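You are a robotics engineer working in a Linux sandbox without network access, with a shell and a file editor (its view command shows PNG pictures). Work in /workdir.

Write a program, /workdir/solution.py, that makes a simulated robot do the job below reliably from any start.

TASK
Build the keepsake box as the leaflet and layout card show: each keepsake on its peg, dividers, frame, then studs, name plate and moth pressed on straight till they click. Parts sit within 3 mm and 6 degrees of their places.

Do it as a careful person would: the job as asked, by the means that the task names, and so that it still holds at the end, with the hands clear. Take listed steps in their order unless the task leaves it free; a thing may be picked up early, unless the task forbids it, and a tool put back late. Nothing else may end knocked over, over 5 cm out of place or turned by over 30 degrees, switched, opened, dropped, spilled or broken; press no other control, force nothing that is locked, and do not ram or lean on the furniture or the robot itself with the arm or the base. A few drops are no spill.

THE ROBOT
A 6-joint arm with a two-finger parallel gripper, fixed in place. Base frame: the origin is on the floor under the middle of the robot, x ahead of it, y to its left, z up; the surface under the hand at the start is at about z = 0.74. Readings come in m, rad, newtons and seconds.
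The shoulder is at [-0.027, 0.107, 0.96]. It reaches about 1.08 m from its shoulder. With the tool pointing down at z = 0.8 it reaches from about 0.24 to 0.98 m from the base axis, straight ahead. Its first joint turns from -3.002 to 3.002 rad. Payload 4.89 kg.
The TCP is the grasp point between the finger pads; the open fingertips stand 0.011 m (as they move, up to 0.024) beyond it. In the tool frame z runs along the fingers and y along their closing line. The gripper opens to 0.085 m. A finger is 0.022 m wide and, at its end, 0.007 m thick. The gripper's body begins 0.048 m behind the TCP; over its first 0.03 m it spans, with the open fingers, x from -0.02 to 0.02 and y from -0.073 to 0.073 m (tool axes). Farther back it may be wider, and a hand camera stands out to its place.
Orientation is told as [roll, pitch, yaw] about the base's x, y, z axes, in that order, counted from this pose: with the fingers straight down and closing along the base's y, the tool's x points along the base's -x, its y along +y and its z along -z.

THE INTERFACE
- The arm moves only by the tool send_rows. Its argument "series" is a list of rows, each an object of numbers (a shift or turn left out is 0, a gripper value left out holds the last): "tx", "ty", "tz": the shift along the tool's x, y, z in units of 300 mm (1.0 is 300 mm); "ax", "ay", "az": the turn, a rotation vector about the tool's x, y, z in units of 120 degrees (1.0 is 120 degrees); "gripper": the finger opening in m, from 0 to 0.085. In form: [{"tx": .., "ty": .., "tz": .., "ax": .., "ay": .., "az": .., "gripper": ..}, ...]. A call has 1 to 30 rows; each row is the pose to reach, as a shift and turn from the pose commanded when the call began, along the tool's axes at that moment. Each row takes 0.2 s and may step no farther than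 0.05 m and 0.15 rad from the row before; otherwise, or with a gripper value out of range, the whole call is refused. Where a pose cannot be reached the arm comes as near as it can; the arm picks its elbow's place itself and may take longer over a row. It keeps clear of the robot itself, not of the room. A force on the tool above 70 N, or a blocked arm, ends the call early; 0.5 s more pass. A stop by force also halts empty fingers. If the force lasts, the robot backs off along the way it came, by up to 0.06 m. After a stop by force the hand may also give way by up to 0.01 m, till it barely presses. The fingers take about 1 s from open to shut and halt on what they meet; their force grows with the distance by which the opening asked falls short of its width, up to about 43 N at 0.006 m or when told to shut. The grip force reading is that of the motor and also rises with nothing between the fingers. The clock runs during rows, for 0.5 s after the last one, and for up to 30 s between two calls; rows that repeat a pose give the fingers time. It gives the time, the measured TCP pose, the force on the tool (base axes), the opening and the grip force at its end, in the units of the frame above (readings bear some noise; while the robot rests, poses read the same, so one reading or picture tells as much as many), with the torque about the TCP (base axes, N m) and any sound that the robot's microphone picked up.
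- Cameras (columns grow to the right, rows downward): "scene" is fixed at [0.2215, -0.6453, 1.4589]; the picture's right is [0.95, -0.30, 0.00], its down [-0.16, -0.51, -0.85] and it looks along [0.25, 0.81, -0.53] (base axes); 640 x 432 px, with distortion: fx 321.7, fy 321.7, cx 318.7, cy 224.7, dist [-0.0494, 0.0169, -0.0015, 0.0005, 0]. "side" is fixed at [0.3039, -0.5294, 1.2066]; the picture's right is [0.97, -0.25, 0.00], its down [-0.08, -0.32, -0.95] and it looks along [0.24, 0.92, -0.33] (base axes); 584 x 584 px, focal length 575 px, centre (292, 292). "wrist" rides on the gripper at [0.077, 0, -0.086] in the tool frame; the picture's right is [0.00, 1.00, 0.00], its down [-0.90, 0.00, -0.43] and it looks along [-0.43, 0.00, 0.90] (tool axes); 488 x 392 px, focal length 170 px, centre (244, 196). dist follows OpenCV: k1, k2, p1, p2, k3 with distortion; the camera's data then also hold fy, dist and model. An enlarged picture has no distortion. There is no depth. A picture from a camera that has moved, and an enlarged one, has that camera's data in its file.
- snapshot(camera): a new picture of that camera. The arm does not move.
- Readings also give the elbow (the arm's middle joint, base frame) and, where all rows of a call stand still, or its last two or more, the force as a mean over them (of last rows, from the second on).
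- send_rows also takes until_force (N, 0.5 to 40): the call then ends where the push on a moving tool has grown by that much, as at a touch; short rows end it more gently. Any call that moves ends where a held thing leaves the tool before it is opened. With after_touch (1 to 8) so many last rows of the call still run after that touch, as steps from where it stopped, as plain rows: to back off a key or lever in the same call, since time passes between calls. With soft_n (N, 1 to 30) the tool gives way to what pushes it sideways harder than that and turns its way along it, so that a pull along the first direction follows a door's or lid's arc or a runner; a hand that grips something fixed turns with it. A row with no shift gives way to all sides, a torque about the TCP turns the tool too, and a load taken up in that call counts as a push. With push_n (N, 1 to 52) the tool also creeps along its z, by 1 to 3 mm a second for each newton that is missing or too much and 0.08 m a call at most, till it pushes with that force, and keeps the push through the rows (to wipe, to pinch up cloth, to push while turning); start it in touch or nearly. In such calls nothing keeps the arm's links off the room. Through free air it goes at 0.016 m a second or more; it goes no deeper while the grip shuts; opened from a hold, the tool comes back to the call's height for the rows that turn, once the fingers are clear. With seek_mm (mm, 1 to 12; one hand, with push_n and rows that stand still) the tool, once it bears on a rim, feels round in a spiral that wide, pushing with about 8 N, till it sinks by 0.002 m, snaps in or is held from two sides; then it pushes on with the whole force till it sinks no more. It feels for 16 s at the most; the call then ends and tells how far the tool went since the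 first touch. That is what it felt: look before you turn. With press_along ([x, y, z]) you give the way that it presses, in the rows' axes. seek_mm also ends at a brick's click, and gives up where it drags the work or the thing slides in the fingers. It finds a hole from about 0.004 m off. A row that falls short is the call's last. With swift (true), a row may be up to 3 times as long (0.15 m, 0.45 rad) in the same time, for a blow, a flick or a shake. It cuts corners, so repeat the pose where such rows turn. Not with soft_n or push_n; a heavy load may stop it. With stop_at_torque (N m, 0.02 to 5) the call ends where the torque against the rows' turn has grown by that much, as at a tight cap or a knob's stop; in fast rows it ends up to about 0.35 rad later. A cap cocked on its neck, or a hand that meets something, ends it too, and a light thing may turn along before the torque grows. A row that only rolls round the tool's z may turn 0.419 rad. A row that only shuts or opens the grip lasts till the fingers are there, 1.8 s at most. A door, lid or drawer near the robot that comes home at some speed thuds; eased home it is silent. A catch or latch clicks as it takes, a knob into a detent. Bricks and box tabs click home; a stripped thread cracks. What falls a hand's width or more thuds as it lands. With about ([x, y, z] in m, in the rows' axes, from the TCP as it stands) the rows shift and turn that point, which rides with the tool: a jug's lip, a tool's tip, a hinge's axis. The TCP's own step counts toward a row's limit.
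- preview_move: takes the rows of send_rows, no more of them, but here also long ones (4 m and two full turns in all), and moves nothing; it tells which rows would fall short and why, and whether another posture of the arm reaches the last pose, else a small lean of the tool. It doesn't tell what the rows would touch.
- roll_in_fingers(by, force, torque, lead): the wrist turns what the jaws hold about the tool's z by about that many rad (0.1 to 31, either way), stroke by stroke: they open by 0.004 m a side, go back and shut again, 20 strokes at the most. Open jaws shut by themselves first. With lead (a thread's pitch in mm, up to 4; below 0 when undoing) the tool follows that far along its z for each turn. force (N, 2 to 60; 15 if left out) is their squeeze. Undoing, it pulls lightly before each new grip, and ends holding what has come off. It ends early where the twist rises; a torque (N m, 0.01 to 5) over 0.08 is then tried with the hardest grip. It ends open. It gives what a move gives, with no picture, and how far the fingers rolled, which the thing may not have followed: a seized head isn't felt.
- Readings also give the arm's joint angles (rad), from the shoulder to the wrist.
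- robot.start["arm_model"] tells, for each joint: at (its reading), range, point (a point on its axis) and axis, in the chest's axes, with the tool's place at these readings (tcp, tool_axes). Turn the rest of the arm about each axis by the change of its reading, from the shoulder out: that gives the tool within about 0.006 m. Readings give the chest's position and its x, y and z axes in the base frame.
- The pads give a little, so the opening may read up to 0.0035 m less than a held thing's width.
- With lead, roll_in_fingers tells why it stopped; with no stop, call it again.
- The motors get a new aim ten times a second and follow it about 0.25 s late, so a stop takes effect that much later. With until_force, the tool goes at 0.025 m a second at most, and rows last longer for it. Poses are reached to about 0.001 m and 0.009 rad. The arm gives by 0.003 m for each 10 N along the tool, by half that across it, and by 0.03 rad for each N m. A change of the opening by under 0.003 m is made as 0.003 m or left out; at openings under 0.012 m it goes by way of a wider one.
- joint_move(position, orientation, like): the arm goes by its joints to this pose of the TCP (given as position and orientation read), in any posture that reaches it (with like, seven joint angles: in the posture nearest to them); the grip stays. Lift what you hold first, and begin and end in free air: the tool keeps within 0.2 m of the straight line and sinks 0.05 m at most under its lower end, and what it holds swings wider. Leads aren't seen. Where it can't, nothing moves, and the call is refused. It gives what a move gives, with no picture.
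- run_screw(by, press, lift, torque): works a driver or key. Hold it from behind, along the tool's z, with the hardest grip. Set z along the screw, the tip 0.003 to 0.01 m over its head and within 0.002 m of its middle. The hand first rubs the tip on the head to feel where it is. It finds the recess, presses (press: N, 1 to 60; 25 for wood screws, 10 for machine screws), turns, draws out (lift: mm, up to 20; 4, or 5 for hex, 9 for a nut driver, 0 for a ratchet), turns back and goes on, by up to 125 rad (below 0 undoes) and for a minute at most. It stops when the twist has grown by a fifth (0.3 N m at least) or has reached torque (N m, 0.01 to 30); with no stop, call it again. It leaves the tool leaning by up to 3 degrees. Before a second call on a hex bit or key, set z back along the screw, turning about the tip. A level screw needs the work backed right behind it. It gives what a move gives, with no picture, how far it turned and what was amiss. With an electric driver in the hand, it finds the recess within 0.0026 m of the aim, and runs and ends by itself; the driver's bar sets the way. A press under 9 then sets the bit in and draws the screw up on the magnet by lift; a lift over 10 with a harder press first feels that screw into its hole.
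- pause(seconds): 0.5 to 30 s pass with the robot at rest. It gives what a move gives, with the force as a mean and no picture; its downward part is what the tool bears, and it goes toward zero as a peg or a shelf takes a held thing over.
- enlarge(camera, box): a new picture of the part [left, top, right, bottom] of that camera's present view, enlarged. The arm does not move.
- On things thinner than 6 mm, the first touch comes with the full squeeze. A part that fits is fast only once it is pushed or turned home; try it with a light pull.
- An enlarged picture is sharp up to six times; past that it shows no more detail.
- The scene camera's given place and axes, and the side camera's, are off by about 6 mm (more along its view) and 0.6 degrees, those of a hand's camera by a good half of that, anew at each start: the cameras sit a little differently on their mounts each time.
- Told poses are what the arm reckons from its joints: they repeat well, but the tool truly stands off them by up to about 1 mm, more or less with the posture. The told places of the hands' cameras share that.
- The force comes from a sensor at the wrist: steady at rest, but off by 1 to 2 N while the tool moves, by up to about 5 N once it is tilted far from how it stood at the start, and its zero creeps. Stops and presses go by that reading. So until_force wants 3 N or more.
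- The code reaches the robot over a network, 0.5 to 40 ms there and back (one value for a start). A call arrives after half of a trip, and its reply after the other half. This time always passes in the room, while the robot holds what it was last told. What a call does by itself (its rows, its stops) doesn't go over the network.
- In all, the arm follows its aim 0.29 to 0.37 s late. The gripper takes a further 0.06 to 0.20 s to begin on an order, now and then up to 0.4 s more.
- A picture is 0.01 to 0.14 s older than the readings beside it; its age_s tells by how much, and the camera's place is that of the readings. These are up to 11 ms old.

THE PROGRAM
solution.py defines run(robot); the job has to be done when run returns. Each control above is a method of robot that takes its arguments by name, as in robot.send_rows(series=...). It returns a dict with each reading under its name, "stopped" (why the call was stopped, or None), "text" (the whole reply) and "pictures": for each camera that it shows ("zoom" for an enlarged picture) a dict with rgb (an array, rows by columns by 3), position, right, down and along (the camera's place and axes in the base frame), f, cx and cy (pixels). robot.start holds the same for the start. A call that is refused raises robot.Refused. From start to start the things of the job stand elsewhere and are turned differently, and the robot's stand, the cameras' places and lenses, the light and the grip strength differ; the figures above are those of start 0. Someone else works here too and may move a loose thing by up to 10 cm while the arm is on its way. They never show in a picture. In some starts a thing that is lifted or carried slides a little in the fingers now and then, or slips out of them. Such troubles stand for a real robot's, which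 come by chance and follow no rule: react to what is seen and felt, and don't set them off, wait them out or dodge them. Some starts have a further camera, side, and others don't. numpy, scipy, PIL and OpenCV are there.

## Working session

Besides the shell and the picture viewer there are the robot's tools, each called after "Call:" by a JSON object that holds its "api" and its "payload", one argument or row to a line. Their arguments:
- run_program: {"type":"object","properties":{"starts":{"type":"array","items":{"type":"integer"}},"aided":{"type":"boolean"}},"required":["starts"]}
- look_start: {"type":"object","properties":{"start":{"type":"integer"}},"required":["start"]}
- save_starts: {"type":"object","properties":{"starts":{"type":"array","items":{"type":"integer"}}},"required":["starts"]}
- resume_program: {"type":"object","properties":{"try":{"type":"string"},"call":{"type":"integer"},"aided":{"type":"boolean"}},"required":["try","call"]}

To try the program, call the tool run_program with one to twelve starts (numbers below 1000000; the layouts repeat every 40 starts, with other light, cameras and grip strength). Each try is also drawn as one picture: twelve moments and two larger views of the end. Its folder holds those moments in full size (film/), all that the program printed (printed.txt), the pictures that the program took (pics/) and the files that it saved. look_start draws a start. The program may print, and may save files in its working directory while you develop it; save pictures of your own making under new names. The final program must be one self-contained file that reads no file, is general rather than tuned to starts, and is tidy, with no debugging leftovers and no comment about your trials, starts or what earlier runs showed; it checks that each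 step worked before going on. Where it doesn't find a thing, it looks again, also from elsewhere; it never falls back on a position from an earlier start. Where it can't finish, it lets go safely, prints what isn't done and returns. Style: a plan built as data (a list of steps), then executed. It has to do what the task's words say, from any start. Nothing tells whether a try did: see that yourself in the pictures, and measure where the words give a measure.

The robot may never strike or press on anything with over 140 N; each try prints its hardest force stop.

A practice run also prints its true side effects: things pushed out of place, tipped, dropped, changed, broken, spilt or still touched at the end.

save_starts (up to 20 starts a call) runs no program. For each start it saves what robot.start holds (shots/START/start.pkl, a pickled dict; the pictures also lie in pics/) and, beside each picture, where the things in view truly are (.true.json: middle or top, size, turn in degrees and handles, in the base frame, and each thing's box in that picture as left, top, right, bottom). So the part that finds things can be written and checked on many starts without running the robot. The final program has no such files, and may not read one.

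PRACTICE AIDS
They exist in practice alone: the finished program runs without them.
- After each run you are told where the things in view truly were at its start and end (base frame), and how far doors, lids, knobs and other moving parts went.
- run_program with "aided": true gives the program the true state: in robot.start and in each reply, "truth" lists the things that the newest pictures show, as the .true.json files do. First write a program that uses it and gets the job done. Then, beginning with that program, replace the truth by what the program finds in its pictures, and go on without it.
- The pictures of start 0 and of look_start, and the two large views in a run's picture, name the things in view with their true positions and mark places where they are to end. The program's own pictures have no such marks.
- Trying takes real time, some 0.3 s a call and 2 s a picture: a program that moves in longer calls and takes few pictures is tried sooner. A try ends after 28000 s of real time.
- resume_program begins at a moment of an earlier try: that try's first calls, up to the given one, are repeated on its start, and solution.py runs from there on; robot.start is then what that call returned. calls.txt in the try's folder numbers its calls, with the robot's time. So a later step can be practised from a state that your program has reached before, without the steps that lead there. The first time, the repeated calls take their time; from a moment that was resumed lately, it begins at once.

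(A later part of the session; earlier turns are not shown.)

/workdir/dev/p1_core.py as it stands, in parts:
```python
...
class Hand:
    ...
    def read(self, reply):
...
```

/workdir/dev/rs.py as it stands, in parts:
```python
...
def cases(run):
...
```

```bash
cd /workdir; cat dev/p7_handle.py dev/p8_build.py
```

```text
# ---------------------------------------------------------------- taking and putting down

LEANS = np.array([0, 15, -15, 30, -30, 40, -40, 48, -48, -55, -60]) * DEG
EDGE_GRIP_DEPTH = 2.0


def crowding(room):
    return 1.5 * max(0.0, 6 - room)


def bite(points, shift, depth):
    """How the pads meet a part given by points in the tool's axes, if their middle line is at x = shift
    and their tips at z = depth. Gives the y of the middle between them, their gap and a cost; None for a poor hold."""
    inside = np.minimum(11 - np.abs(points[:, 0] - shift), depth - points[:, 2])
    points, inside = points[inside > -0.7], inside[inside > -0.7]
    if len(points) == 0:
        return None
    faces = points[:, 1].min(), points[:, 1].max()
    touching = [np.abs(points[:, 1] - face) < 0.5 for face in faces]
    hold = min(inside[t].max() for t in touching)
    skew = np.linalg.norm(np.subtract(*(points[t].mean(0) for t in touching))[::2])
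    if hold < 1.5 or skew > 14 or np.ptp(faces) < 8:
        return None
    return np.mean(faces), np.ptp(faces), 2 * max(0.0, 5 - hold) + skew


def righting_grips(part, table):
    """Grips of a small part that lies anyhow, each with the lean that puts it down most nearly upright."""
    kind, up = part.kind, part.pose.R[:, 2]
    across = bearing(np.cross(up, Z)) if np.sin(part.pose.tilt) > 0.2 else part.pose.yaw
    for yaw, lean in product(across + np.arange(24) * 15 * DEG, LEANS):
        axes = tool_axes(yaw, lean)
        points = (part.pose @ kind.shape.skin - part.middle) @ axes
        tilts = [np.arccos(np.clip(tool_axes(0, then)[2] @ axes.T @ up, -1, 1)) / DEG for then in LEANS]
        best = np.argmin(np.maximum(tilts, 6) / 4 + np.abs(LEANS))
        down = tool_axes(0, LEANS[best])
        base = max(tilts[best], 6) / 4 + abs(lean) + abs(LEANS[best])
        underside, then_underside = max((points @ axes[2]).min(), table - part.middle[2]), (points @ down[2]).min()
        for shift, depth in product(range(-12, 13, 3), range(-4, 15, 2)):
            tips = np.array([(shift - 11, 0, depth), (shift + 11, 0, depth)])
            found = (tips @ axes[2]).min() > underside + 0.5 and bite(points, shift, depth)
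            if found:
                middle, width, cost = found
                cost += base + 0.7 * max(0.0, then_underside - (tips @ down[2]).min()) + abs(shift) / 8
                pose = part.pose.inv() @ Pose(part.middle + axes @ (shift, middle, depth - tip_length(width)), axes)
                spare = 2 * np.abs(points[:, 1] - middle).max() - width
                for play in (12, 5):
                    yield Grip(pose, width, spare + play, cost + (12 - play) / 3, exact=False, down=down)


def edge_grips(part, table):
    """Grips across the two long edges of a divider that lies on its face."""
    into = -np.sign(part.pose.R[2, 1]) * Y
    for side, shift, depth, play in product((-1, 1), (0, -5, 5, -20, 20, -40, 40, -60, 60), (EDGE_GRIP_DEPTH, 1.0), (14, 7)):
        axes = np.array([np.cross(side * Z, into), side * Z, into]).T
        pose = Pose(part.kind.middle + shift * X + (depth - tip_length(31)) * into, axes)
        yield Grip(pose, 31, play, abs(shift) / 3 + 10 * (abs(shift) > 5) + 3 * (EDGE_GRIP_DEPTH - depth) + (14 - play) / 3,
                   exact=False, down=DOWN)


class Handler(Finder):
    """Takes parts up and puts them down. `held` is the part in the fingers, in the tool's axes."""

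    def __init__(self, robot):
        super().__init__(robot)
        self.grip = self.taken_at = None

    def grips_for(self, part):
        standing = abs(part.pose.p[2] - self.bench.z) < 0.1 and part.pose.tilt < 0.01
        if part.kind in SMALL_KINDS and not standing:
            return righting_grips(part, self.bench.z)
        if part.kind in DIVIDERS and part.pose.tilt > 45 * DEG:
            return edge_grips(part, self.bench.z)
        return part.kind.grips

    def best_place(self, grip, places, blocks):
        """Of these poses for a part, the one that is easiest with this grip, and its cost."""
        best = (None, np.inf)
        for pose in sorted(places, key=lambda pose: abs(posture(pose @ grip.pose)[2])):
            twist = abs(posture(pose @ grip.pose)[2]) / 2
            if twist < best[1]:
                room = self.bench.room(pose @ grip.pose, grip.release, blocks)
                if room > 0.5 and twist + crowding(room) < best[1]:
                    best = (pose, twist + crowding(room))
        return best

    def choose_grip(self, part, seats):
        """The best grip of the part, and the seat to take it to; no seat if the grip is only
        good for moving the part to an easier place, and no grip if there is no room for any."""
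        blocks = self.bench.blocks(without=part)
        best, least = (None, None), np.inf
        for grip in sorted(self.grips_for(part), key=lambda grip: grip.cost):
            tool = grip.tool(part.pose)
            cost = grip.cost + abs(posture(tool)[2]) / 2 + 10 * (not grip.exact)
            if cost >= least:
                continue
            room = self.bench.room(tool, grip.width + grip.play, blocks)
            if room < 1 or cost + crowding(room) >= least:
                continue
            room = min(room, *(self.bench.room(tool + up * Z, grip.width + grip.play, blocks) for up in (12, 25)))
            seat, seating = self.best_place(grip, seats, blocks) if grip.exact else (None, 0.0)
            cost += crowding(room) + min(seating, 20)
            if room > 0.5 and cost < least and (seat or not grip.exact or part.kind in SMALL_KINDS):
                best, least = (grip, seat), cost
        return best

    def measure(self, part):
        """Looks at the part where it is thought to be. Gives its pose and the share that fits."""
        view = self.eye.close(part.corners(9))
        shape, freedom = part.kind.shape, part.kind.freedom
        found = fit([view], shape, part.pose, freedom, (4, 2, 1, 0.7))
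        if part.kind in SMALL_KINDS:
            found = max(found, fine_fit(view, shape, part.pose, freedom), key=lambda found: found[1])
        return found

    def pick(self, part, grip):
        hand, kind, usual = self.hand, part.kind, grip.down is None
        opening = grip.width + grip.play
        lowest = (grip.tool(part.pose) @ hand_points(round(opening)))[:, 2].min()
        rise = max(self.bench.z + TALLEST + 12, part.corners()[:, 2].max() + 10) - lowest
        self.travel(within_reach(grip.tool(part.pose) + rise * Z), opening)
        pose, share = self.measure(part)
        if share < (0.35 if usual else 0.25) or apart(pose.p, part.pose.p) > 4:
            raise Trouble("it is no longer where it was seen")
        part.pose = pose if usual else part.pose
        tool = grip.tool(part.pose)
        hand.settle(within_reach(tool + rise * Z))
        if hand.feel(tool, 5) and hand.pose.p[2] > tool.p[2] + 1.5:
            raise Trouble("the fingers met something on the way down")
        if usual:
            pose, share = self.measure(part)
            if share < 0.25 or apart(pose.p, part.pose.p) > 3:
                raise Trouble("it is not between the fingers")
        hand.grip(0)
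        if not hand.holding or abs(hand.gap - grip.width) > (1.3 + 0.03 * grip.width if usual else 0.3 * grip.width):
            gap = hand.gap
            hand.grip(opening)
            raise Trouble("what the fingers closed on is %.0f mm wide" % gap)
        self.bench.loose.remove(part)
        self.grip, self.held, self.taken_at = grip, Part(kind, grip.pose.inv()), hand.pose
        if usual and kind in SMALL_KINDS:
            shift = grip.pose.inv() @ (part.pose.inv() @ pose.p) - self.held.pose.p
            standing = (hand.pose @ (self.held.pose + shift * X)).at_height(part.pose.p[2])
            self.held.pose = hand.pose.inv() @ self.measure(Part(kind, standing))[0]
        hand.move(hand.aim + 20 * (tool.R @ grip.pose.R[2] if usual else Z), step=10)

    def shove(self, part):
        """Moves a part that cannot be gripped toward more room with the shut fingertips: from behind
        if they fit there, else by rolling it under them."""
        hand, bench, points = self.hand, self.bench, part.points()
        blocks, skin = bench.blocks(without=part), part.pose @ part.kind.shape.skin
        beside = [b for b in blocks if b.corners()[:, 2].max() > points[:, 2].min() + 3]
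        core = part.middle + 0.6 * (skin[::40] - part.middle)
        ring = part.middle + np.array([r * level(a) for r in (20, 30) for a in np.arange(16) * np.pi / 8])
        least, shifts = min(clearance(core, beside), 4) - 0.5, []
        for way, length in product(bench.box.yaw + np.arange(24) * 15 * DEG, (15, 30)):
            if all(clearance(core + t * length * level(way), beside) > least for t in np.linspace(0.2, 1, 5)):
                openness = np.min([b.distance(ring + length * level(way)) for b in beside], 0).clip(0, 8).mean()
                shifts.append((-openness, way, length))
        for (_, way, length), depth, (yaw, half), aside in product(
                sorted(shifts), (12, 8, 5, 0), ((0, 11), (90, 9), (-90, 9), (180, 11)), (0, -4, 4)):
            height = points[:, 2].max() - depth
            behind = ((part.middle - skin[skin[:, 2] > height - 1]) @ level(way)).max() + (half + 1 if depth else 4)
            tool = flat((*part.middle[:2], height + tip_length(0)), way) @ Pose((-behind, aside, 0), tool_axes(yaw * DEG))
            stroke = (length if depth else 1.5 * length) * level(way) - 4 * (depth == 0) * Z
            if all(bench.room(tool + t * stroke, 0, blocks, 0.5) >= 0.5 for t in (0, 0.5, 1)):
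                self.travel(tool + 45 * Z)
                hand.grip(0)
                hand.settle(tool + 30 * Z)
                hand.feel(tool + -4 * (depth == 0) * Z, 4)
                hand.feel(hand.aim + stroke, 10)
                hand.move(hand.aim + 50 * Z, step=10)
                return bench.loose.remove(part)
        raise Stuck("there is no room to grip it")

    def carried(self):
        """The held part in the base frame."""
        return Part(self.held.kind, self.hand.pose @ self.held.pose)

    def let_go(self):
        """Opens the fingers a little and lifts them clear."""
        hand = self.hand
        hand.ease()
        self.astray = self.carried().middle
        hand.grip(self.grip.release)
        self.held = None
        hand.move(within_reach(hand.aim + 45 * Z), step=15)

    def put_back(self):
        """Puts the held part down where it was taken from."""
        self.travel(self.taken_at + 55 * Z)
        self.hand.settle(self.taken_at + 25 * Z)
        self.hand.feel(self.taken_at + -2 * Z, 10)
        self.let_go()

    def free_place(self):
        """A tool pose that rests the held part, or the fingertips, on a free bit of table."""
        bench, held, grip = self.bench, self.held, self.grip
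        axes = grip.pose.R if grip.down is None else grip.down
        outline = np.vstack([b.skin(10) for b in held.blocks()])
        lowest = (np.vstack([held.points(), hand_points(round(grip.release))]) @ axes[2]).min()
        blocks = bench.blocks()
        for margin in (45, 28, 16):
            for point in bench.free_spots(self.hand.pose.p, margin)[:120]:
                turns = [turn(yaw * DEG * Z) @ axes for yaw in range(0, 360, 15)]
                tools = [Pose(point - R @ held.middle * (1, 1, 0) + (0.2 - lowest) * Z, R) for R in turns]
                for tool in sorted(tools, key=lambda tool: abs(posture(tool)[2])):
                    if (bench.is_free(tool @ outline, blocks, margin - 12) and reachable(tool + 60 * Z)
                            and bench.room(tool, grip.release, blocks) >= 6):
                        return tool
        raise Trouble("there is no free place on the table")

    def touch_down(self, tool):
        self.travel(tool + (TALLEST + 12) * Z)
        self.hand.feel(tool + -3 * Z, 4)
        if self.hand.pose.p[2] > tool.p[2] + 14:
            raise Trouble("something is in the way on the table")

    def set_aside(self):
        """Puts the held part down on a free bit of table, as nearly upright as the grip allows."""
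        self.touch_down(self.free_place())
        self.let_go()

    def stand_up(self):
        """Turns a grip on a divider's edges into one on its faces. The tool tips up past level, so that
        the divider topples onto the lower finger; then it is stood on the table and taken higher up."""
        hand, held = self.hand, self.held
        place = self.free_place()
        outward = bearing(place.p - SHOULDER)
        top_side = np.sign(held.pose.R[1, 2])
        high = Pose(place.p, tool_axes(outward - top_side * np.pi / 2)).at_height(self.bench.z + 330)
        self.travel(high)
        hand.move(Pose(high.p, turn(-110 * DEG * level(outward + np.pi / 2)) @ high.R), step=25)
        hand.grip(37)
        hand.grip(37)
        hand.grip(0)
        if abs(hand.gap - 3) > 1.5:
            raise Trouble("it did not topple onto the finger")
        self.grip = next(grip for grip in held.kind.grips if np.allclose(grip.pose.p, (0, 0, 14 + tip_length(3))))
        held.pose = Pose((held.middle[0], 0, tip_length(3) - EDGE_GRIP_DEPTH), self.grip.pose.R.T)
        hand.move(high, step=25)
        self.touch_down(place)
        hand.ease()
        hand.grip(12)
        hand.move(hand.aim + 14 * Z, step=5)
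        hand.grip(0)
        if abs(hand.gap - 3) > 1.5:
            raise Trouble("it did not stand between the fingers")
        held.pose.p[2] = hand.pose.p[2] - self.bench.z
        self.taken_at = hand.pose
        hand.move(hand.aim + 20 * Z, step=10)


# ---------------------------------------------------------------- building

TRIES = 14


class Builder(Handler):
    """Carries out the steps of the plan."""

    clicks_before = 0

    def do(self, step):
        """Tries the step till it has worked."""
        self.record_box()
        self.astray, self.clicks_before, trouble = None, self.hand.clicks, None
        for _ in range(TRIES):
            try:
                if trouble:
                    self.free_hand()
                    trouble = None
                part = self.attempt(step)
                if part:
                    return self.bench.built.append(part)
            except Trouble as new:
                trouble = new
                print("%s: %s" % (step.kind.name, trouble))
        raise Stuck(str(trouble or "it could not be set upright"))

    def attempt(self, step):
        """One try at the step. Gives the part once it is fitted; None if it could only be moved."""
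        seat = self.bench.box @ step.seat
        seats = step.kind.poses_like(seat)
        part = self.find(step.kind)
        self.astray = part.middle
        if part.sits_at(seat):
            self.bench.loose.remove(part)
            part.pose = flat((*part.pose.p[:2], seat.p[2]), part.pose.yaw)
        else:
            grip, seat = self.choose_grip(part, seats)
            if grip is None:
                return self.shove(part)
            self.pick(part, grip)
            if seat is None and step.kind in DIVIDERS and abs(grip.pose.p[0]) < 6:
                self.stand_up()
                seat, _ = self.best_place(self.grip, seats, self.bench.blocks())
            if seat is None:
                return self.set_aside()
            part = step.place(self, seat)
        if step.press:
            self.press_home(part)
        return part

    def free_hand(self):
        """After a trouble: lifts the hand clear and puts down what it still holds."""
        hand, bench = self.hand, self.bench
        if self.held and not hand.holding:
            self.astray, self.held = self.carried().middle, None
        bench.loose = [part for part in bench.loose
                       if self.astray is None or apart(part.middle, self.astray) > 5 or self.held]
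        hand.ease()
        hand.move(within_reach(hand.aim.at_height(max(hand.aim.p[2] + 20, bench.z + 120))), step=15)
        if self.held:
            self.set_aside() if self.held.kind in SMALL_KINDS or self.grip.down is not None else self.put_back()

    def give_up(self):
        """Lets go of whatever is held as safely as it can, and takes the hand away."""
        hand = self.hand
        for way in (self.free_hand, self.lower_and_open):
            with suppress(Trouble, hand.robot.Refused):
                if self.bench:
                    way()
        with suppress(Trouble, hand.robot.Refused):
            hand.move(within_reach(hand.aim.at_height(max(hand.aim.p[2], TABLE + 250))))

    def lower_and_open(self):
        if self.held:
            self.hand.feel(self.hand.aim.at_height(self.bench.z), 4)
            self.let_go()

    def check_hold(self):
        """Measures how far the held part has slid down in the fingers."""
        part = self.carried()
        view = self.eye.close(np.r_[part.corners(6), part.corners(6) - 12 * Z])
        seeds = [part.pose + -slid * Z for slid in range(0, 17, 2)]
        pose, share = best_fit([view], part.kind.shape, seeds, FREE[[2]], (1.0, 0.7))
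        slid = part.pose.p[2] - pose.p[2]
        if abs(slid) > 1.5:
            self.held.pose = self.hand.pose.inv() @ pose
        if slid > 6:
            raise Trouble("it slid in the fingers")

    def aim_at_tip(self, seat, shape, height):
        """Brings the held part over a peg or pin, as the camera sees that. Gives the seat as measured."""
        tool = (seat + (height + 24) * Z) @ self.held.pose.inv()
        travel = self.travel_round if self.held.kind in CAPS else self.travel
        travel(tool + tool.R @ (4 - self.held.corners()[:, 0].max(), 0, 0))
        self.check_hold()
        tip = seat + height * Z
        view = self.eye.near(tip.p, 14)
        view.cover(self.carried().corners())
        found, share = best_fit([view], shape, around(tip, 1.5), SLIDE, (1.5, 0.8, 0.5))
        if share > 0.4 and apart(found.p, tip.p) < 3.5:
            seat += found.p - tip.p
        self.hand.settle((seat + (height + 10) * Z) @ self.held.pose.inv())
        return seat

    def lower(self, seat, force):
        """Lowers the held part toward the seat till it bears on something. Gives its height over the seat."""
        self.hand.feel((seat + -4 * Z) @ self.held.pose.inv(), force)
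        return self.carried().pose.p[2] - seat.p[2]

    def thread_on(self, seat, shape, height):
        """Puts the hole of the held part on a peg or pin, feeling for it if need be. Gives the seat as measured."""
        seat = self.aim_at_tip(seat, shape, height)
        if self.lower(seat, 5) > height - 3:
            self.hand.seek()
            pose = self.carried().pose
            if pose.p[2] - seat.p[2] > height - 3:
                raise Trouble("it does not go on")
            self.held.pose = self.hand.pose.inv() @ Pose((*seat.p[:2], pose.p[2]), pose.R)
        return seat

    def confirm(self, kind, seat):
        """Looks whether a part of this kind sits at the seat, and gives it."""
        pose, share = self.measure(Part(kind, seat))
        if share < 0.3 or apart(pose.p, seat.p) > 2.5 or abs(wrap(pose.yaw - seat.yaw)) > 5 * DEG:
            raise Trouble("it is not seen in its place")
        return Part(kind, pose)

    def set_on_peg(self, seat):
        kind = self.held.kind
        seat = self.thread_on(seat, PEG, PEG_TOP - FLOOR)
        if self.carried().pose.p[2] - seat.p[2] > 1.5:
            self.lower(seat, 12)
        self.let_go()
        return self.confirm(kind, seat)

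    def rest_on_rim(self, seat):
        """Levels the held divider on the rim beside its grooves, and measures it and the box
        there. Gives the seat as measured."""
        hand, bench, held = self.hand, self.bench, self.held
        rest = seat @ Pose((0, 9, RIM - FLOOR))
        self.travel((rest + 18 * Z) @ held.pose.inv())
        if self.lower(rest + -3 * Z, 8) < -2:
            raise Trouble("it does not span the box")
        pose = self.carried().pose
        part = Part(held.kind, flat((*pose.p[:2], rest.p[2]), pose.yaw))
        view = self.eye.close(bench.box @ BOX_CORNERS)
        view.cover(part.corners(1.5))
        box, share = fit([view], BOX_RIM, bench.box, STAY_LEVEL, (3, 1.5, 1.0))
        if share > 0.5:
            box = box.at_height(bench.z)
            seat, bench.box = box @ bench.box.inv() @ seat, box
        along = part.pose.R[:, 0] * np.sign(part.pose.R[:, 0] @ hand.pose.R[:, 0])
        end = part.pose.p + held.kind.blocks[0].half[0] * along
        view = self.eye.close(end + np.array(list(product((-9, 9), (-9, 9), (0, 31)))))
        outline = Body(held.kind.shape.pieces, pitch=0.3)
        pose, share = fit([view], outline, part.pose, SLIDE, (3, 1.5, 0.7))
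        held.pose = hand.pose.inv() @ (pose if share > 0.5 else part.pose)
        return seat

    def slide_into_grooves(self, seat):
        hand, held = self.hand, self.held
        for along, across in ((0, 0), (0, 0), (0.7, 0), (-0.7, 0), (0, 0.6), (0, -0.6)):
            seat = self.rest_on_rim(seat)
            target = seat @ Pose((along, across, 0))
            hand.move(hand.aim + 5 * Z)
            hand.settle((target + (RIM - FLOOR + 4) * Z) @ held.pose.inv())
            if self.lower(target, 8) < 2:
                self.let_go()
                return Part(held.kind, seat)
            hand.move((target + (RIM + 22) * Z) @ held.pose.inv(), step=10)
        raise Trouble("it does not go into its grooves")

    def lay_on_pins(self, seat):
        hand, held = self.hand, self.held
        for _ in range(3):
            self.travel((seat + (PIN_TOP - RIM + 14) * Z) @ held.pose.inv())
            part = self.carried()
            pose, share = fit([self.eye.close(part.corners(10))], FRAME.shape, part.pose, FREE, (6, 3, 1.5, 0.8))
            if share > 0.4:
                held.pose = hand.pose.inv() @ pose
            hand.settle((seat + (PIN_TOP - RIM + 6) * Z) @ held.pose.inv())
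            if self.lower(seat, 10) < 5:
                self.let_go()
                return self.confirm(FRAME, seat)
        raise Trouble("it does not go down over the pins")

    def set_on_pin(self, seat):
        kind = self.held.kind
        seat = self.thread_on(seat, PIN, PIN_TOP - FRAME_TOP)
        self.let_go()
        return self.confirm(kind, seat)

    def press_home(self, part):
        """Presses a cap that sits on its pin straight down with the shut fingertips, till it clicks."""
        hand = self.hand
        top = Pose(part.pose.p + (part.kind.height + tip_length(0)) * Z, tool_axes(hand.aim.yaw + np.pi))
        for _ in range(3):
            if hand.clicks == self.clicks_before:
                self.travel(top + 30 * Z)
                hand.grip(0)
                hand.move(top + 12 * Z)
                hand.feel(top + -3 * Z, 4)
                while hand.clicks == self.clicks_before and hand.force[2] < 52 and hand.aim.p[2] > top.p[2] - 36:
                    hand.move(hand.aim + -4 * Z)
                hand.move(top + 25 * Z, step=10)
        if hand.clicks == self.clicks_before:
            raise Trouble("it does not click")


@dataclass
class Step:
    """Take a part of this kind and place it at this seat, which is given in the box's axes."""
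    kind: Kind
    seat: Pose
    place: callable
    press: bool = False


CARD = {51: (REEL, THIMBLE, BEAD), 0: (PAWN, FLOWER, BELL), -51: (ACORN, PULL, BOBBIN)}
PLAN = [
    *(Step(kind, flat((x, y, FLOOR)), Builder.set_on_peg) for y, row in CARD.items() for x, kind in zip((-64, 0, 64), row)),
    *(Step(LONG, flat((0, y, FLOOR)), Builder.slide_into_grooves) for y in (25.5, -25.5)),
    *(Step(SHORT, flat((x, 0, FLOOR), np.pi / 2), Builder.slide_into_grooves) for x in (-32, 32)),
    Step(FRAME, flat((0, 0, RIM)), Builder.lay_on_pins),
    *(Step(STUD, flat((x, y, FRAME_TOP)), Builder.set_on_pin, press=True) for y in (80, -80) for x in (-100, 100)),
    Step(PLATE, flat((0, -80, FRAME_TOP)), Builder.set_on_pin, press=True),
    Step(MOTH, flat((0, 80, FRAME_TOP)), Builder.set_on_pin, press=True),
]


def run(robot):
    builder, left = Builder(robot), list(PLAN)
    try:
        builder.get_bearings()
        builder.survey()
        while left:
            builder.do(left[0])
            left.pop(0)
        builder.record_box()
        print("The keepsake box is built.")
    except (Stuck, Trouble, robot.Refused) as reason:
        builder.give_up()
        print("Stopped, as %s. Not done: %s." % (reason, ", ".join(step.kind.name for step in left) or "the last look"))
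```

```bash
cd /workdir; cat dev/shim.py dev/t_drop.py dev/t_1.py dev/t_2.py dev/rs.py dev/v.py dev/sm.sh dev/lg.sh
```

```text
# ======== dev shim
import pickle as _pk, sys as _sys, time as _time, functools as _ft
_VIEWS=[]; _TAG=['']; _CALLS=[0]; _T=[0.0]; _STEP=['']
np.set_printoptions(precision=2,suppress=True,linewidth=170)
def _log(*a):
    with open('log.txt','a') as f: print('[%d|%.0f]'%(_CALLS[0],_T[0]),*a,file=f)
def _dump(name,d):
    with open(name,'ab') as f: _pk.dump(d,f)
def _caller():
    f=_sys._getframe(2); out=[]
    while f and len(out)<2:
        if f.f_code.co_name not in ('close','near','wide','w','best_fit','<genexpr>','<dictcomp>','<listcomp>','_fit','_best','fine_fit'): out.append(f.f_code.co_name)
        f=f.f_back
    return '<'.join(out)
_vi=View.__init__
def _init(self,picture,hand,eye):
    _vi(self,picture,hand,eye); self.n=len(_VIEWS)
    _dump('views.pkl',dict(tag=_TAG[0] or _STEP[0]+' '+_caller(),pic={k:(cv2.imencode('.png',v)[1] if k=='rgb' else v) for k,v in picture.items()},p=hand.pose.p,R=hand.pose.R,gap=hand.gap,ep=eye.error.p,eR=eye.error.R))
    _VIEWS.append(1)
View.__init__=_init
def _name(shape):
    for k,v in globals().items():
        if v is shape or (isinstance(v,Kind) and v.shape is shape):
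            if not k.startswith('_'): return k
_f0,_b0,_in=fit,best_fit,[0]
def _note(views,shape,seed,r):
    d=views[0].tool.R.T@(r[0].p-seed.p)
    _log('   fit v%d %s %s share %.2f d(tool) %s dyaw %.2f'%(views[0].n,_caller(),_name(shape),r[1],d,wrap(r[0].yaw-seed.yaw)/DEG),'up %.1f'%(np.arccos(np.clip(r[0].R[2,2],-1,1))/DEG) if r[0].R[2,2]<0.99999 else '')
    _dump('fits.pkl',dict(v=views[0].n,shape=_name(shape),p=r[0].p,R=r[0].R,sp=seed.p,sR=seed.R,share=r[1],who=_caller()))
def _fit(views,shape,pose,*a,**k):
    r=_f0(views,shape,pose,*a,**k)
    if not _in[0]: _note(views,shape,pose,r)
    return r
def _best(views,shape,poses,*a,**k):
    _in[0]+=1
    try: r=_b0(views,shape,poses,*a,**k)
    finally: _in[0]-=1
    _note(views,shape,poses[0],r); return r
fit,best_fit=_fit,_best
class _Robot:
    def __init__(s,r): s.r=r; s.start=r.start; s.Refused=r.Refused
    def __getattr__(s,n):
        def w(**k):
            o=getattr(s.r,n)(**k); _CALLS[0]+=1; _T[0]=o.get('time_s',_T[0])
            if 'short' in o['text']: _log('   TEXT',o['text'][:400])
            if n=='send_rows' and (o['stopped'] or 'heard' in o['text'] or 'until_force' in k or abs(o['ft_force'][2])>3):
                _log('   rows',len(k['series']),{a:b for a,b in k.items() if a!='series'},'z %.1f'%(o['position'][2]*1000),'gap %.1f'%(o['finger_gap']*1000),'F',np.array(o['ft_force']),(o['stopped'] or '').replace('stopped in ','')[:32],o['text'][o['text'].find('heard'):][:40].split('\n')[0] if 'heard' in o['text'] else '')
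            return o
        return w
def _wrap(cls,name,before=None,after=None):
    if not hasattr(cls,name): return
    f=getattr(cls,name)
    @_ft.wraps(f)
    def w(self,*a,**k):
        if before: before(self,*a,**k)
        try: r=f(self,*a,**k)
        except Trouble as e:
            if not hasattr(e,'told'): e.told=1; _log('!! TROUBLE in',name,e)
            raise
        if after: after(self,r,*a,**k)
        return r
    setattr(cls,name,w)
import io as _io, os as _os
class _P(_pk.Pickler):
    def persistent_id(s,o):
        if isinstance(o,_Robot): return ('robot',)
        if isinstance(o,Kind): return ('kind',_name(o.shape))
        if isinstance(o,View): return ('view',getattr(o,'src',None),o.n)
        if isinstance(o,type) and globals().get(o.__name__) is o and o.__module__==Pose.__module__: return ('cls',o.__name__)
def _state(s,why):
    try:
        f=_io.BytesIO(); _P(f).dump(s); _dump('state.pkl',dict(call=_CALLS[0],why=why,step=_NSTEP[0],data=f.getvalue()))
    except Exception as e: _log('no state',repr(e))
def _each(name):
    with open(name,'rb') as f:
        while True:
            try: yield _pk.load(f)
            except EOFError: return
def _restore(run,call,robot=None):
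    d=[q for q in _each('/workdir/runs/%s/state.pkl'%run) if q['call']==call][0]; made=[]; cache={}
    class U(_pk.Unpickler):
        def persistent_load(s,i):
            if i[0]=='robot': return robot
            if i[0] in('kind','cls'): return globals()[i[1]]
            src=i[1] or run
            if src not in cache: cache[src]=list(_each('/workdir/runs/%s/views.pkl'%src))
            q=cache[src][i[2]]; v=View.__new__(View); h=type('H',(),dict(pose=Pose(q['p'],q['R']),gap=q['gap'])); e=type('E',(),dict(error=Pose(q['ep'],q['eR'])))
            _vi(v,dict(q['pic'],rgb=cv2.imdecode(q['pic']['rgb'],1)),h,e); v.src,v.n=src,i[2]; return v
    _CALLS[0]=call
    return U(_io.BytesIO(d['data'])).load(),d
_NSTEP=[-1]
def _b_do(s,step):
    _NSTEP[0]=[i for i,q in enumerate(PLAN) if q is step][0]
    _STEP[0]=step.kind.name.split()[0]; _log('== STEP',_NSTEP[0],step.kind.name,'real %.0f'%(_time.time()-_t0)); _state(s,'do')
def _pp(b,part): return '%s tilt %.0f yaw %.0f'%(b.box.inv()@part.middle,part.pose.tilt/DEG,wrap(part.pose.yaw-b.box.yaw)/DEG)
def _located(name):
    f=globals()[name]
    def w(views,kind,where,bench):
        _in[0]+=1; t=_time.time()
        try: r=f(views,kind,where,bench)
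        finally: _in[0]-=1
        _log('  ',name,'v%d-%d'%(views[0].n,views[-1].n),_pp(bench,r[0]),'score %.2f'%r[1],'cpu %.0f'%(_time.time()-t))
        for v in views: _dump('fits.pkl',dict(v=v.n,shape=_name(kind.shape),p=r[0].pose.p,R=r[0].pose.R,share=r[1],who=name))
        try:
            g=_io.BytesIO(); _P(g).dump((views,kind,where,bench)); _dump('cases.pkl',dict(call=_CALLS[0],name=name,data=g.getvalue()))
        except Exception as e: _log('no case',repr(e))
        return r
    globals()[name]=w
_t0=_time.time()
if 'Builder' in globals():
    _located('locate_small'); _located('locate_big')
    _wrap(Builder,'do',_b_do,lambda s,r,st:_log('   ->',(s.bench.box.inv()@s.bench.built[-1].pose).p))
    _wrap(Builder,'get_bearings',after=lambda s,r:(_pk.dump(dict(p=s.bench.box.p,R=s.bench.box.R,ep=s.eye.error.p,eR=s.eye.error.R,tone=s.bench.table_tone),open('box2.pkl','wb')),_log('box',s.bench.box.p,s.bench.box.yaw/DEG,s.eye.error.p,_os.getcwd(),_os.path.isdir('/workdir/runs'))))
    _wrap(Builder,'survey',after=lambda s,r:_log('survey',len(s.bench.blobs),'blobs',len(s.bench.boards)//2,'boards',s.bench.rack is not None,[p.kind.name for p in s.bench.loose]))
    _wrap(Builder,'find',after=lambda s,r,*a:_log('  found',_pp(s.bench,r)))
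    _wrap(Builder,'choose_grip',after=lambda s,r,part,*a:_log('  NO GRIP -> RESCUE by shove') if r[0] is None else _log('  grip cost %.1f'%r[0].cost,r[0].pose.p,'w %.1f'%r[0].width,'lean %.0f'%(np.arccos(np.clip(-r[0].tool(part.pose).R[2,2],-1,1))/DEG),'rock %.0f'%(r[0].rock/DEG),'play %.0f'%r[0].play,'seat',r[1] is not None,'' if r[0].down is None else 'RESCUE then %.0f -> tilt %.0f'%(np.arccos(np.clip(-r[0].down[2,2],-1,1))/DEG,Pose(R=r[0].down@r[0].pose.R.T).tilt/DEG)))
    _wrap(Builder,'pick',after=lambda s,r,*a:_log('  held gap %.1f'%s.hand.gap,s.held.pose.p,'nominal',s.grip.pose.inv().p))
    _wrap(Builder,'lower',after=lambda s,r,*a:_log('  lower -> %.1f'%r))
    _wrap(Builder,'free_hand',before=lambda s:(_log('   free_hand'),_state(s,'free_hand')))
    _wrap(Builder,'examine_small',before=lambda s,k,l,c:_log('   lead',s.bench.box.inv()@l))
    _wrap(Hand,'seek',before=lambda s:_log('   SEEK'))
    for _n in ('set_aside','put_back','look_round','stand_up','search_everywhere'): _wrap(Builder,_n,before=lambda s,*a,_n=_n,**k:_log('  ',_n))
    for _n in ('rest_on_rim','slide_into_grooves','lay_on_pins','press_home','check_hold','thread_on','confirm','travel','let_go'): _wrap(Builder,_n)
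    _run=run
    def run(robot):
        _run(_Robot(robot)); _log('END real %.0f'%(_time.time()-_t0))
# ======== practice of the recovery: lets parts fall on purpose
def _dropper(step,rng,p_box,tilts):
    place=step.place; done=[0]
    def w(self,seat):
        if done[0]: return place(self,seat)
        done[0]=1; h=self.hand; box=self.bench.box; kind=self.held.kind
        for _ in range(200):
            if rng.random()<p_box: pt=box@(rng.uniform(-75,75),rng.uniform(-55,55),0) if kind in SMALL_KINDS else seat.p+rng.normal(size=3)*15
            else: t=rng.uniform(0.0,0.7); pt=h.pose.p*(1-t)+seat.p*t
            if kind in CAPS and (np.abs(box.inv()@pt)[:2]<(150,130)).all(): continue
            a=rng.choice(tilts)*DEG
            R=(turn(rng.normal()*0.3*Z)@h.aim.R@turn(a*X*rng.choice([-1,1]))) if kind not in SMALL_KINDS or rng.random()<0.3 else h.aim.R@turn(-a*Y*np.sign(1))
            if kind in SMALL_KINDS and (R@CAMERA.p)[2]<50: R=h.aim.R@turn(a*Y)
            tool=Pose(pt-R@self.held.middle,R)
            pts=np.vstack([hand_points(round(h.gap+20))[::5]]+[b.skin(6) for b in self.held.blocks()])
            tool=tool+(12-self.bench.headroom(tool@pts))*Z
            if self.bench.room(tool,h.gap+20,self.bench.blocks())>=6: break
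        self.travel(tool); _log('  FORCED DROP at',_pp(self.bench,self.carried()))
        h.grip(min(85,h.gap+20)); h.grip(0); h.holding=False
        raise Trouble('forced drop')
    step.place=w
def _go(b,steps):
    for i in steps:
        try: b.do(PLAN[i])
        except Stuck as e:
            print('SKIP',PLAN[i].kind.name,e); _log('SKIP',e)
            if b.held: b.give_up()
    b.record_box(); _log('END real %.0f'%(_time.time()-_t0)); print('built',len(b.bench.built),'clicks',b.hand.clicks)
def _resume(robot,run_,call):
    r=_Robot(robot); b,d=_restore(run_,call,r); aim=b.hand.aim; b.hand.read(robot.start); _NSTEP[0]=d['step']
    if d['why']=='free_hand':
        rb=Builder.record_box; first=[1]; astray=b.astray
        def rec(s):
            if not first[0]: return rb(s)
            first[0]=0
        Builder.record_box=rec
        fd=Builder.find; once=[1]
        def find(s,k):
            if once[0]: once[0]=0; s.astray=astray; raise Trouble('resumed')
            return fd(s,k)
        Builder.find=find
    return b,d['step']
def run(robot):
    b=Builder(_Robot(robot)); b.get_bearings(); b.survey()
    rng=np.random.default_rng(int(abs(b.bench.box.p[0])*10))
    for i in (9+rng.integers(2),11+rng.integers(2)): _dropper(PLAN[i],rng,0.5,(0,0,15))
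    _dropper(PLAN[13],rng,0.5,(0,))
    for i in (15,18,19): _dropper(PLAN[i],rng,0.0,(0,55,55))
    _go(b,range(20))
def run(robot):
    b,n=_resume(robot,'026_start8',266); _go(b,[n])
# helpers to restore a saved state offline
exec(open('/workdir/dev/v.py').read().split("if __name__")[0])
_s=open('/workdir/dev/shim.py').read()
import pickle as _pk, io as _io
_CALLS=[0]; _vi=View.__init__
exec(_s[_s.index('def _each'):_s.index('_NSTEP=')])
def cases(run):
    cache={}
    class U(_pk.Unpickler):
        def persistent_load(s,i):
            if i[0]=='robot': return None
            if i[0] in('kind','cls'): return globals()[i[1]]
            src=i[1] or run
            if src not in cache: cache[src]=list(_each('/workdir/runs/%s/views.pkl'%src))
            q=cache[src][i[2]]; v=View.__new__(View); h=type('H',(),dict(pose=Pose(q['p'],q['R']),gap=q['gap'])); e=type('E',(),dict(error=Pose(q['ep'],q['eR'])))
            _vi(v,dict(q['pic'],rgb=cv2.imdecode(q['pic']['rgb'],1)),h,e); v.src,v.n,v.tag=src,i[2],q['tag']; return v
    for d in _each('/workdir/runs/%s/cases.pkl'%run):
        yield d['call'],d['name'],(lambda d=d:U(_io.BytesIO(d['data'])).load())
# v.py cols scale run:start:view[,view] ...   shows views with their logged fits
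exec(open('/workdir/dev/lib.py').read())
def fits(f):
    out=[]
    with open(f+'/fits.pkl','rb') as h:
        while True:
            try: out.append(pickle.load(h))
            except EOFError: return out
def shp(n):
    s=globals()[n]; return s.shape if isinstance(s,Kind) else s
if __name__=='__main__':
    ims=[]
    for a in sys.argv[3:]:
        r,s,ids=a.split(':'); raw=ids.endswith('r'); ids=[int(i) for i in ids.strip('r').split(',')]; f=glob.glob(f'/workdir/runs/{r}_start{s}*')[0] if not os.path.isdir(f'/workdir/runs/{r}_start{s}') else f'/workdir/runs/{r}_start{s}'; F=fits(f)
        for v in load(f,ids):
            im=bgr(v,mask=False); G=[q for q in F if q['v']==v.n]
            if G and ('recognise' in G[0]['who']): G=[max(G,key=lambda q:q['share'])]
            if not raw:
                for q in G:
                    if 'rack' in q['who'] and q['share']<0.4: continue
                    try:
                        for u in v.project(Pose(q['p'],q['R'])@shp(q['shape']).outline(v,Pose(q['p'],q['R']))[0]): cv2.circle(im,tuple(np.round(u*8).astype(int)),4,(0,255,0),-1,cv2.LINE_AA,3)
                    except Exception as e: pass
            ims.append(im)
    show(ims,int(sys.argv[1]),float(sys.argv[2]))
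#!/bin/bash
# sm.sh run [start]: what happened, in short
for f in /workdir/runs/$1_start${2:-*}; do echo "#### $(basename $f)"; grep "STEP\|TROUBLE\|FORCED\|locate_\|RESCUE\|SKIP\|END\|SEEK\|survey \|stand_up\|everywhere\|no state\|no case" $f/log.txt | grep -v "fit v" | sed -e 's/; the commanded pose.*//' -e 's/stopped in //' -e 's/  */ /g' -e 's/|[0-9]*\]/]/' -e 's/grip cost \([0-9.]*\) \[[^]]*\]/grip \1/' -e 's/ rock 0//' -e 's/ seat False//' -e 's/ real [0-9]*//' -e 's/\.\([0-9]\)[0-9]* /.\1 /g' | cut -c1-120; done
#!/bin/bash
# lg.sh run start from-pattern lines [drop-pattern]
grep -v "look_at_rack\|search_rack\|recognise\|calibrate${5:+\|$5}" /workdir/runs/$1_start$2/log.txt | awk -v p="$3" '$0~p{f=1} f' | sed -e 's/the force on the tool changed.*/FORCE/' -e 's/; the commanded pose.*//' -e 's/stopped in //' -e 's/  */ /g' | cut -c1-150 | head -${4:-30}
```

```bash
cd /workdir; for s in 3 6; do bash dev/sm.sh 031 $s | awk '/STEP 9 /{f=1} /STEP 14 /{f=0} f||/####/' | head -70; done
```

```text
#### 031_start3
[340] == STEP 9 long divider
[356] FORCED DROP at [86.4 52.1 83.49] tilt 15 yaw 6
[370] locate_big v147-150 [76. 38.7 35.24] tilt 90 yaw 8 score 0.3 cpu 2
[372] grip 0.0 w 31.0 lean 15 play 14 RESCUE then 0 -> tilt 90
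[374] !! TROUBLE in pick it is no longer where it was seen
[384] locate_big v153-156 [76.5 38.5 34.94] tilt 89 yaw 8 score 0.3 cpu 2
[387] grip 2.3 w 31.0 lean 15 play 7 RESCUE then 0 -> tilt 90
[389] !! TROUBLE in pick it is no longer where it was seen
[400] locate_big v159-162 [76.2 38.6 34.93] tilt 89 yaw 8 score 0.3 cpu 2
[403] grip 2.3 w 31.0 lean 15 play 7 RESCUE then 0 -> tilt 90
[411] stand_up
[440] locate_big v165-168 [260.8 -14.9 15.78] tilt 0 yaw -0 score 0.5 cpu 2
[460] == STEP 10 long divider
[486] == STEP 11 short divider
[501] FORCED DROP at [-13.4 -16.2 64.16] tilt 15 yaw -32
[514] locate_big v184-187 [-15.4 -17.5 43.97] tilt 32 yaw -27 score 0.2 cpu 2
[528] !! TROUBLE in travel a move was stopped: the part slipped out
[537] locate_big v192-195 [262.5 137.3 19.8 ] tilt 0 yaw 0 score 0.5 cpu 2
[622] locate_big v211-214 [261.6 137.0 19.62] tilt 0 yaw 0 score 0.6 cpu 2
[707] locate_big v230-233 [259.0 137.0 19.75] tilt 0 yaw 0 score 0.4 cpu 2
[777] !! TROUBLE in travel a move was stopped: the part slipped out
[786] locate_big v249-252 [264.5 161.9 14.81] tilt 90 yaw -25 score 0.5 cpu 3
[788] NO GRIP -> RESCUE by shove
[802] locate_big v254-257 [265.0 162.8 14.91] tilt 90 yaw -28 score 0.5 cpu 2
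[804] NO GRIP -> RESCUE by shove
[820] locate_big v259-262 [241.5 178.3 15.39] tilt 90 yaw -31 score 0.5 cpu 2
[822] NO GRIP -> RESCUE by shove
[822] SKIP there is no room to grip it
[822] == STEP 12 short divider
[852] survey 10 blobs 2 boards True ['frame']
[854] search_everywhere
[860] locate_big v284-286 [ -9.8 -14.2 37.6 ] tilt 42 yaw -23 score 0.3 cpu 2
[869] locate_big v287-290 [ -9.4 -14.4 37.48] tilt 42 yaw -23 score 0.2 cpu 2
[878] locate_big v291-294 [-387.0 -192.8 134.86] tilt 94 yaw -0 score 0.4 cpu 2
[881] grip 0.0 w 31.0 lean 5 play 14 RESCUE then 0 -> tilt 90
[883] !! TROUBLE in pick it is no longer where it was seen
[893] locate_big v297-300 [-363.6 -278.0 132.84] tilt 82 yaw 1 score 0.0 cpu 2
[925] survey 10 blobs 2 boards True ['frame']
[927] search_everywhere
[933] locate_big v321-323 [ -9.1 -14.6 36.79] tilt 41 yaw -23 score 0.3 cpu 2
[942] locate_big v324-327 [ -9.7 -14.3 37.88] tilt 42 yaw -23 score 0.1 cpu 2
[951] locate_big v328-331 [-390.1 -190.8 150.56] tilt 104 yaw -1 score 0.4 cpu 2
[954] grip 0.0 w 31.0 lean 17 play 14 RESCUE then 0 -> tilt 90
[956] !! TROUBLE in pick it is no longer where it was seen
[966] locate_big v334-337 [-353.5 -279.1 150.4 ] tilt 95 yaw -1 score 0.0 cpu 2
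[998] survey 10 blobs 2 boards True ['frame']
[1000] search_everywhere
[1006] locate_big v358-360 [ -9.4 -14.6 36.86] tilt 42 yaw -23 score 0.3 cpu 2
[1015] locate_big v361-364 [ -5.1 -16.2 39.63] tilt 42 yaw -23 score 0.1 cpu 2
[1024] locate_big v365-368 [-380.0 -192.7 136.52] tilt 99 yaw -1 score 0.4 cpu 2
[1027] grip 0.0 w 31.0 lean 14 play 14 RESCUE then 0 -> tilt 90
[1029] !! TROUBLE in pick it is no longer where it was seen
[1039] locate_big v371-374 [-327.4 -280.5 49.58] tilt 94 yaw -12 score 0.0 cpu 2
[1071] survey 10 blobs 2 boards True ['frame']
[1073] search_everywhere
[1079] locate_big v395-397 [ -9.4 -14.4 37. ] tilt 42 yaw -23 score 0.3 cpu 2
[1088] locate_big v398-401 [ -4.5 -16.4 38.35] tilt 42 yaw -23 score 0.1 cpu 2
[1097] locate_big v402-405 [-383.5 -192.7 134.9 ] tilt 96 yaw -1 score 0.4 cpu 2
[1100] grip 0.0 w 31.0 lean 11 play 14 RESCUE then 0 -> tilt 90
[1102] !! TROUBLE in pick it is no longer where it was seen
[1112] locate_big v408-411 [-356.2 -281.5 143.82] tilt 76 yaw -3 score 0.0 cpu 2
[1144] survey 10 blobs 2 boards True ['frame']
[1146] search_everywhere
[1152] locate_big v432-434 [ -9.5 -14.4 37.08] tilt 42 yaw -23 score 0.3 cpu 2
[1161] locate_big v435-438 [ -9.2 -14.5 37.44] tilt 42 yaw -23 score 0.1 cpu 2
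[1170] locate_big v439-442 [-391.8 -192.9 133.15] tilt 106 yaw 1 score 0.3 cpu 2
[1173] grip 0.0 w 31.0 lean 16 play 14 RESCUE then 0 -> tilt 90
[1180] !! TROUBLE in pick what the fingers closed on is 0 mm wide
[1189] locate_big v445-448 [-353.9 -281.4 141.17] tilt 102 yaw -3 score 0.0 cpu 2
#### 031_start6
[308] == STEP 9 long divider
[333] == STEP 10 long divider
[348] FORCED DROP at [ 19.6 -17.3 67.56] tilt 4 yaw 41
[360] locate_big v129-132 [ 26.8 -27.0 39.7 ] tilt 91 yaw 41 score 0.2 cpu 2
[391] survey 8 blobs 2 boards True ['frame', 'short divider', 'short divider']
[393] search_everywhere
[395] locate_big v153-153 [ 28. -26.7 38.45] tilt 88 yaw 41 score 0.3 cpu 1
[403] locate_big v154-157 [ 27.9 -26.4 39.75] tilt 92 yaw 41 score 0.3 cpu 2
[406] grip 0.0 w 31.0 lean 2 play 14 RESCUE then 0 -> tilt 90
[414] stand_up
[422] !! TROUBLE in travel a move was stopped: the part slipped out
[431] locate_big v160-163 [226.0 -71.7 0.87] tilt 90 yaw 109 score 0.5 cpu 2
[433] grip 0.0 w 31.0 lean 0 play 14 RESCUE then 0 -> tilt 90
[441] stand_up
[445] !! TROUBLE in stand_up a move was stopped: the part slipped out
[455] locate_big v166-169 [271.6 10.7 1.3 ] tilt 87 yaw -27 score 0.6 cpu 2
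[457] grip 0.0 w 31.0 lean 3 play 14 RESCUE then 0 -> tilt 90
[465] !! TROUBLE in pick what the fingers closed on is 0 mm wide
[476] locate_big v172-175 [266.2 0.6 1.75] tilt 91 yaw -27 score 0.7 cpu 2
[479] grip 0.0 w 31.0 lean 1 play 14 RESCUE then 0 -> tilt 90
[486] stand_up
[515] locate_big v178-181 [260.0 -15.5 15.42] tilt 0 yaw 15 score 0.6 cpu 2
[537] == STEP 11 short divider
[562] == STEP 12 short divider
[577] FORCED DROP at [ 24.1 -35.0 64.1 ] tilt 14 yaw 12
[590] locate_big v197-200 [ 26.9 -47.1 39.65] tilt 87 yaw 11 score 0.5 cpu 2
[592] grip 0.0 w 31.0 lean 3 play 14 RESCUE then 0 -> tilt 90
[600] stand_up
[626] == STEP 13 frame
[641] FORCED DROP at [-305.8 25.3 48.42] tilt 0 yaw 16
[653] locate_big v209-212 [-305.5 26.6 10.97] tilt 4 yaw 16 score 0.6 cpu 2
```

```bash
cd /workdir; cat dev/lib.py | head -60; python3 - <<'E'
exec(open('/workdir/dev/rs.py').read())
for s in (3,6,10,11):
    print(s,[(c,n[7]) for c,n,_ in cases('031_start%d'%s)])
E
```

```text
import glob,pickle,sys,os,json
for _f in sorted(glob.glob('/workdir/dev/p[0-9]_*.py')): exec(compile(open(_f).read(),_f,'exec'))
sys.path.insert(0,'/workdir/dev')
from mont import mont
np.set_printoptions(precision=2,suppress=True,linewidth=170)
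class O: pass
def load(folder,tags=None,eye=None):
    out=[]; n=0
    with open(folder+'/views.pkl','rb') as f:
        while True:
            try: d=pickle.load(f)
            except EOFError: break
            n+=1
            if tags is not None and not (tags(n-1,d['tag']) if callable(tags) else (d['tag'] in tags or n-1 in tags)): continue
            h=O(); h.pose=Pose(d['p'],d['R']); h.gap=d['gap']; e=eye or O()
            if eye is None: e.error=Pose(d['ep'],d['eR'])
            d['pic']['rgb']=cv2.imdecode(d['pic']['rgb'],1)
            v=View(d['pic'],h,e); v.tag=d['tag']; v.n=n-1; out.append(v)
    return out
def bgr(v,label=True,mask=False):
    i=np.ascontiguousarray(v.rgb[...,::-1]).copy()
    if mask: cv2.drawContours(i,cv2.findContours(1-v.open,0,1)[0],-1,(0,0,255),1)
    if label: cv2.putText(i,'%d %s'%(v.n,v.tag),(3,14),0,0.5,(0,255,255),1)
    return i
def show(ims,cols,scale=1): mont(list(ims),cols,'/workdir/pics/m.png',scale)
def old(run,idx):
    """views of the early experiments on start 0"""
    G=pickle.load(open(f'/workdir/runs/{run}_start0/geo.pkl','rb')); out=[]
    for i in idx:
        tag,pic,r=G[i]; rob=O(); rob.start=dict(r or G[0][2]); h=Hand(rob); e=O(); e.error=Pose((-1.57,1.51,-3.56+0.5),turn(np.array([-0.1,3.9,1.9])/1000))
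        v=View(pic,h,e); v.tag=tag; v.n=i; out.append(v)
    return out
def grid(v,pose,size,cell,step=10,gain=1):
    sh=Sheet(pose,size,cell); c,ok=sh.draw(v); im=np.ascontiguousarray(np.clip(c*gain,0,255)[::-1,:,::-1].astype(np.uint8)); h,w=im.shape[:2]; o=im.copy()
    for x in np.arange(-1000,1000,step):
        u=int(round((w-1)/2+x/cell)); r=int(round((h-1)/2-x/cell))
        cv2.line(o,(u,0),(u,h),(0,0,255) if x==0 else (255,255,0),1); cv2.line(o,(0,r),(w,r),(0,0,255) if x==0 else (255,255,0),1)
        cv2.putText(im,'%d'%x,(u+2,h-3),0,0.35,(0,255,255),1); cv2.putText(im,'%d'%x,(2,r-2),0,0.35,(0,255,255),1)
    return cv2.addWeighted(im,0.7,o,0.3,0)
def draw(im,v,shape,pose,col=(0,255,0)):
    for u in v.project(pose@shape.outline(v,pose)[0]): cv2.circle(im,tuple(np.round(u*8).astype(int)),6,col,-1,cv2.LINE_AA,3)
    return im
def getbox(f):
    b=pickle.load(open(f+'/box2.pkl','rb')); e=O(); e.error=Pose(b['ep'],b['eR']); return Pose(b['p'],b['R']),e
def truth(n):
    T={}
    for f in glob.glob(f'/workdir/shots/{n}/pics/*.true.json'):
        for t in json.load(open(f))['things']: T[(t['name'],tuple(t['centre']))]=t
    return [(t['name'].split()[-1] if 'divider' not in t['name'] else t['name'].split()[0],np.array(t['centre'])*1000,t['yaw']) for t in T.values()]
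3 [(266, 's'), (370, 'b'), (384, 'b'), (400, 'b'), (440, 'b'), (514, 'b'), (537, 'b'), (622, 'b'), (707, 'b'), (786, 'b'), (802, 'b'), (820, 'b'), (860, 'b'), (869, 'b'), (878, 'b'), (893, 'b'), (933, 'b'), (942, 'b'), (951, 'b'), (966, 'b'), (1006, 'b'), (1015, 'b'), (1024, 'b'), (1039, 'b'), (1079, 'b'), (1088, 'b'), (1097, 'b'), (1112, 'b'), (1152, 'b'), (1161, 'b'), (1170, 'b'), (1189, 'b'), (1229, 'b'), (1238, 'b'), (1247, 'b'), (1261, 'b'), (1301, 'b'), (1310, 'b'), (1319, 'b'), (1333, 'b'), (1373, 'b'), (1389, 'b'), (1428, 'b'), (1437, 'b'), (1446, 'b'), (1460, 'b'), (1500, 'b'), (1509, 'b'), (1518, 'b'), (1538, 'b'), (1578, 'b'), (1587, 'b'), (1596, 'b'), (1610, 'b'), (1650, 'b'), (1659, 'b'), (1668, 'b'), (1682, 'b'), (1722, 'b'), (1737, 'b'), (1776, 'b'), (1808, 'b'), (1903, 's'), (1940, 's'), (2081, 's'), (2177, 's')]
6 [(178, 's'), (360, 'b'), (395, 'b'), (403, 'b'), (431, 'b'), (455, 'b'), (476, 'b'), (515, 'b'), (590, 'b'), (653, 'b'), (744, 's'), (887, 's'), (960, 's'), (996, 's')]
10 [(84, 's'), (118, 's'), (381, 'b'), (395, 'b'), (470, 'b'), (557, 'b'), (585, 'b'), (605, 'b'), (624, 'b'), (641, 'b'), (659, 'b'), (677, 'b'), (697, 'b'), (717, 'b'), (737, 'b'), (757, 'b'), (776, 'b'), (795, 'b'), (814, 'b'), (852, 'b'), (942, 'b'), (1021, 'b'), (1049, 'b'), (1135, 's'), (1171, 's'), (1215, 's'), (1224, 's'), (1233, 's'), (1242, 's'), (1251, 's'), (1376, 's'), (1385, 's'), (1394, 's'), (1403, 's'), (1411, 's'), (1420, 's'), (1430, 's'), (1439, 's'), (1445, 's'), (1472, 's'), (1481, 's'), (1490, 's'), (1499, 's'), (1508, 's'), (1563, 's'), (1572, 's'), (1581, 's'), (1590, 's'), (1598, 's'), (1607, 's'), (1617, 's'), (1626, 's'), (1632, 's'), (1660, 's'), (1669, 's'), (1678, 's'), (1687, 's'), (1742, 's'), (1751, 's'), (1760, 's'), (1769, 's'), (1778, 's'), (1787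, 's'), (1797, 's'), (1806, 's'), (1812, 's'), (1838, 's'), (1847, 's'), (1856, 's'), (1865, 's'), (1920, 's'), (1929, 's'), (1938, 's'), (1947, 's'), (1956, 's'), (1965, 's'), (1975, 's'), (1984, 's'), (1988, 's'), (2018, 's'), (2027, 's'), (2036, 's'), (2091, 's'), (2100, 's'), (2109, 's'), (2118, 's'), (2128, 's'), (2137, 's'), (2145, 's'), (2153, 's'), (2162, 's'), (2201, 's'), (2274, 's'), (2309, 's')]
11 [(120, 's'), (381, 'b'), (402, 'b'), (423, 'b'), (441, 'b'), (460, 'b'), (483, 'b'), (505, 'b'), (526, 'b'), (546, 'b'), (567, 'b'), (586, 'b'), (606, 'b'), (627, 'b'), (667, 'b'), (686, 'b'), (707, 'b'), (728, 'b'), (741, 'b'), (762, 'b'), (783, 'b'), (804, 'b'), (822, 'b'), (842, 'b'), (861, 'b'), (880, 'b'), (901, 'b'), (1003, 'b'), (1104, 'b'), (1175, 'b'), (1193, 'b'), (1211, 'b'), (1229, 'b'), (1247, 'b'), (1265, 'b'), (1283, 'b'), (1369, 'b'), (1386, 'b'), (1473, 'b'), (1491, 'b'), (1601, 'b'), (1692, 's'), (1832, 's'), (1906, 's'), (1942, 's')]
```

```bash
cd /workdir; python3 dev/v.py 4 0.8 031:3:147,148,149,150,184,185,186,187,249,250,251,252
```

```text
(no output)
```

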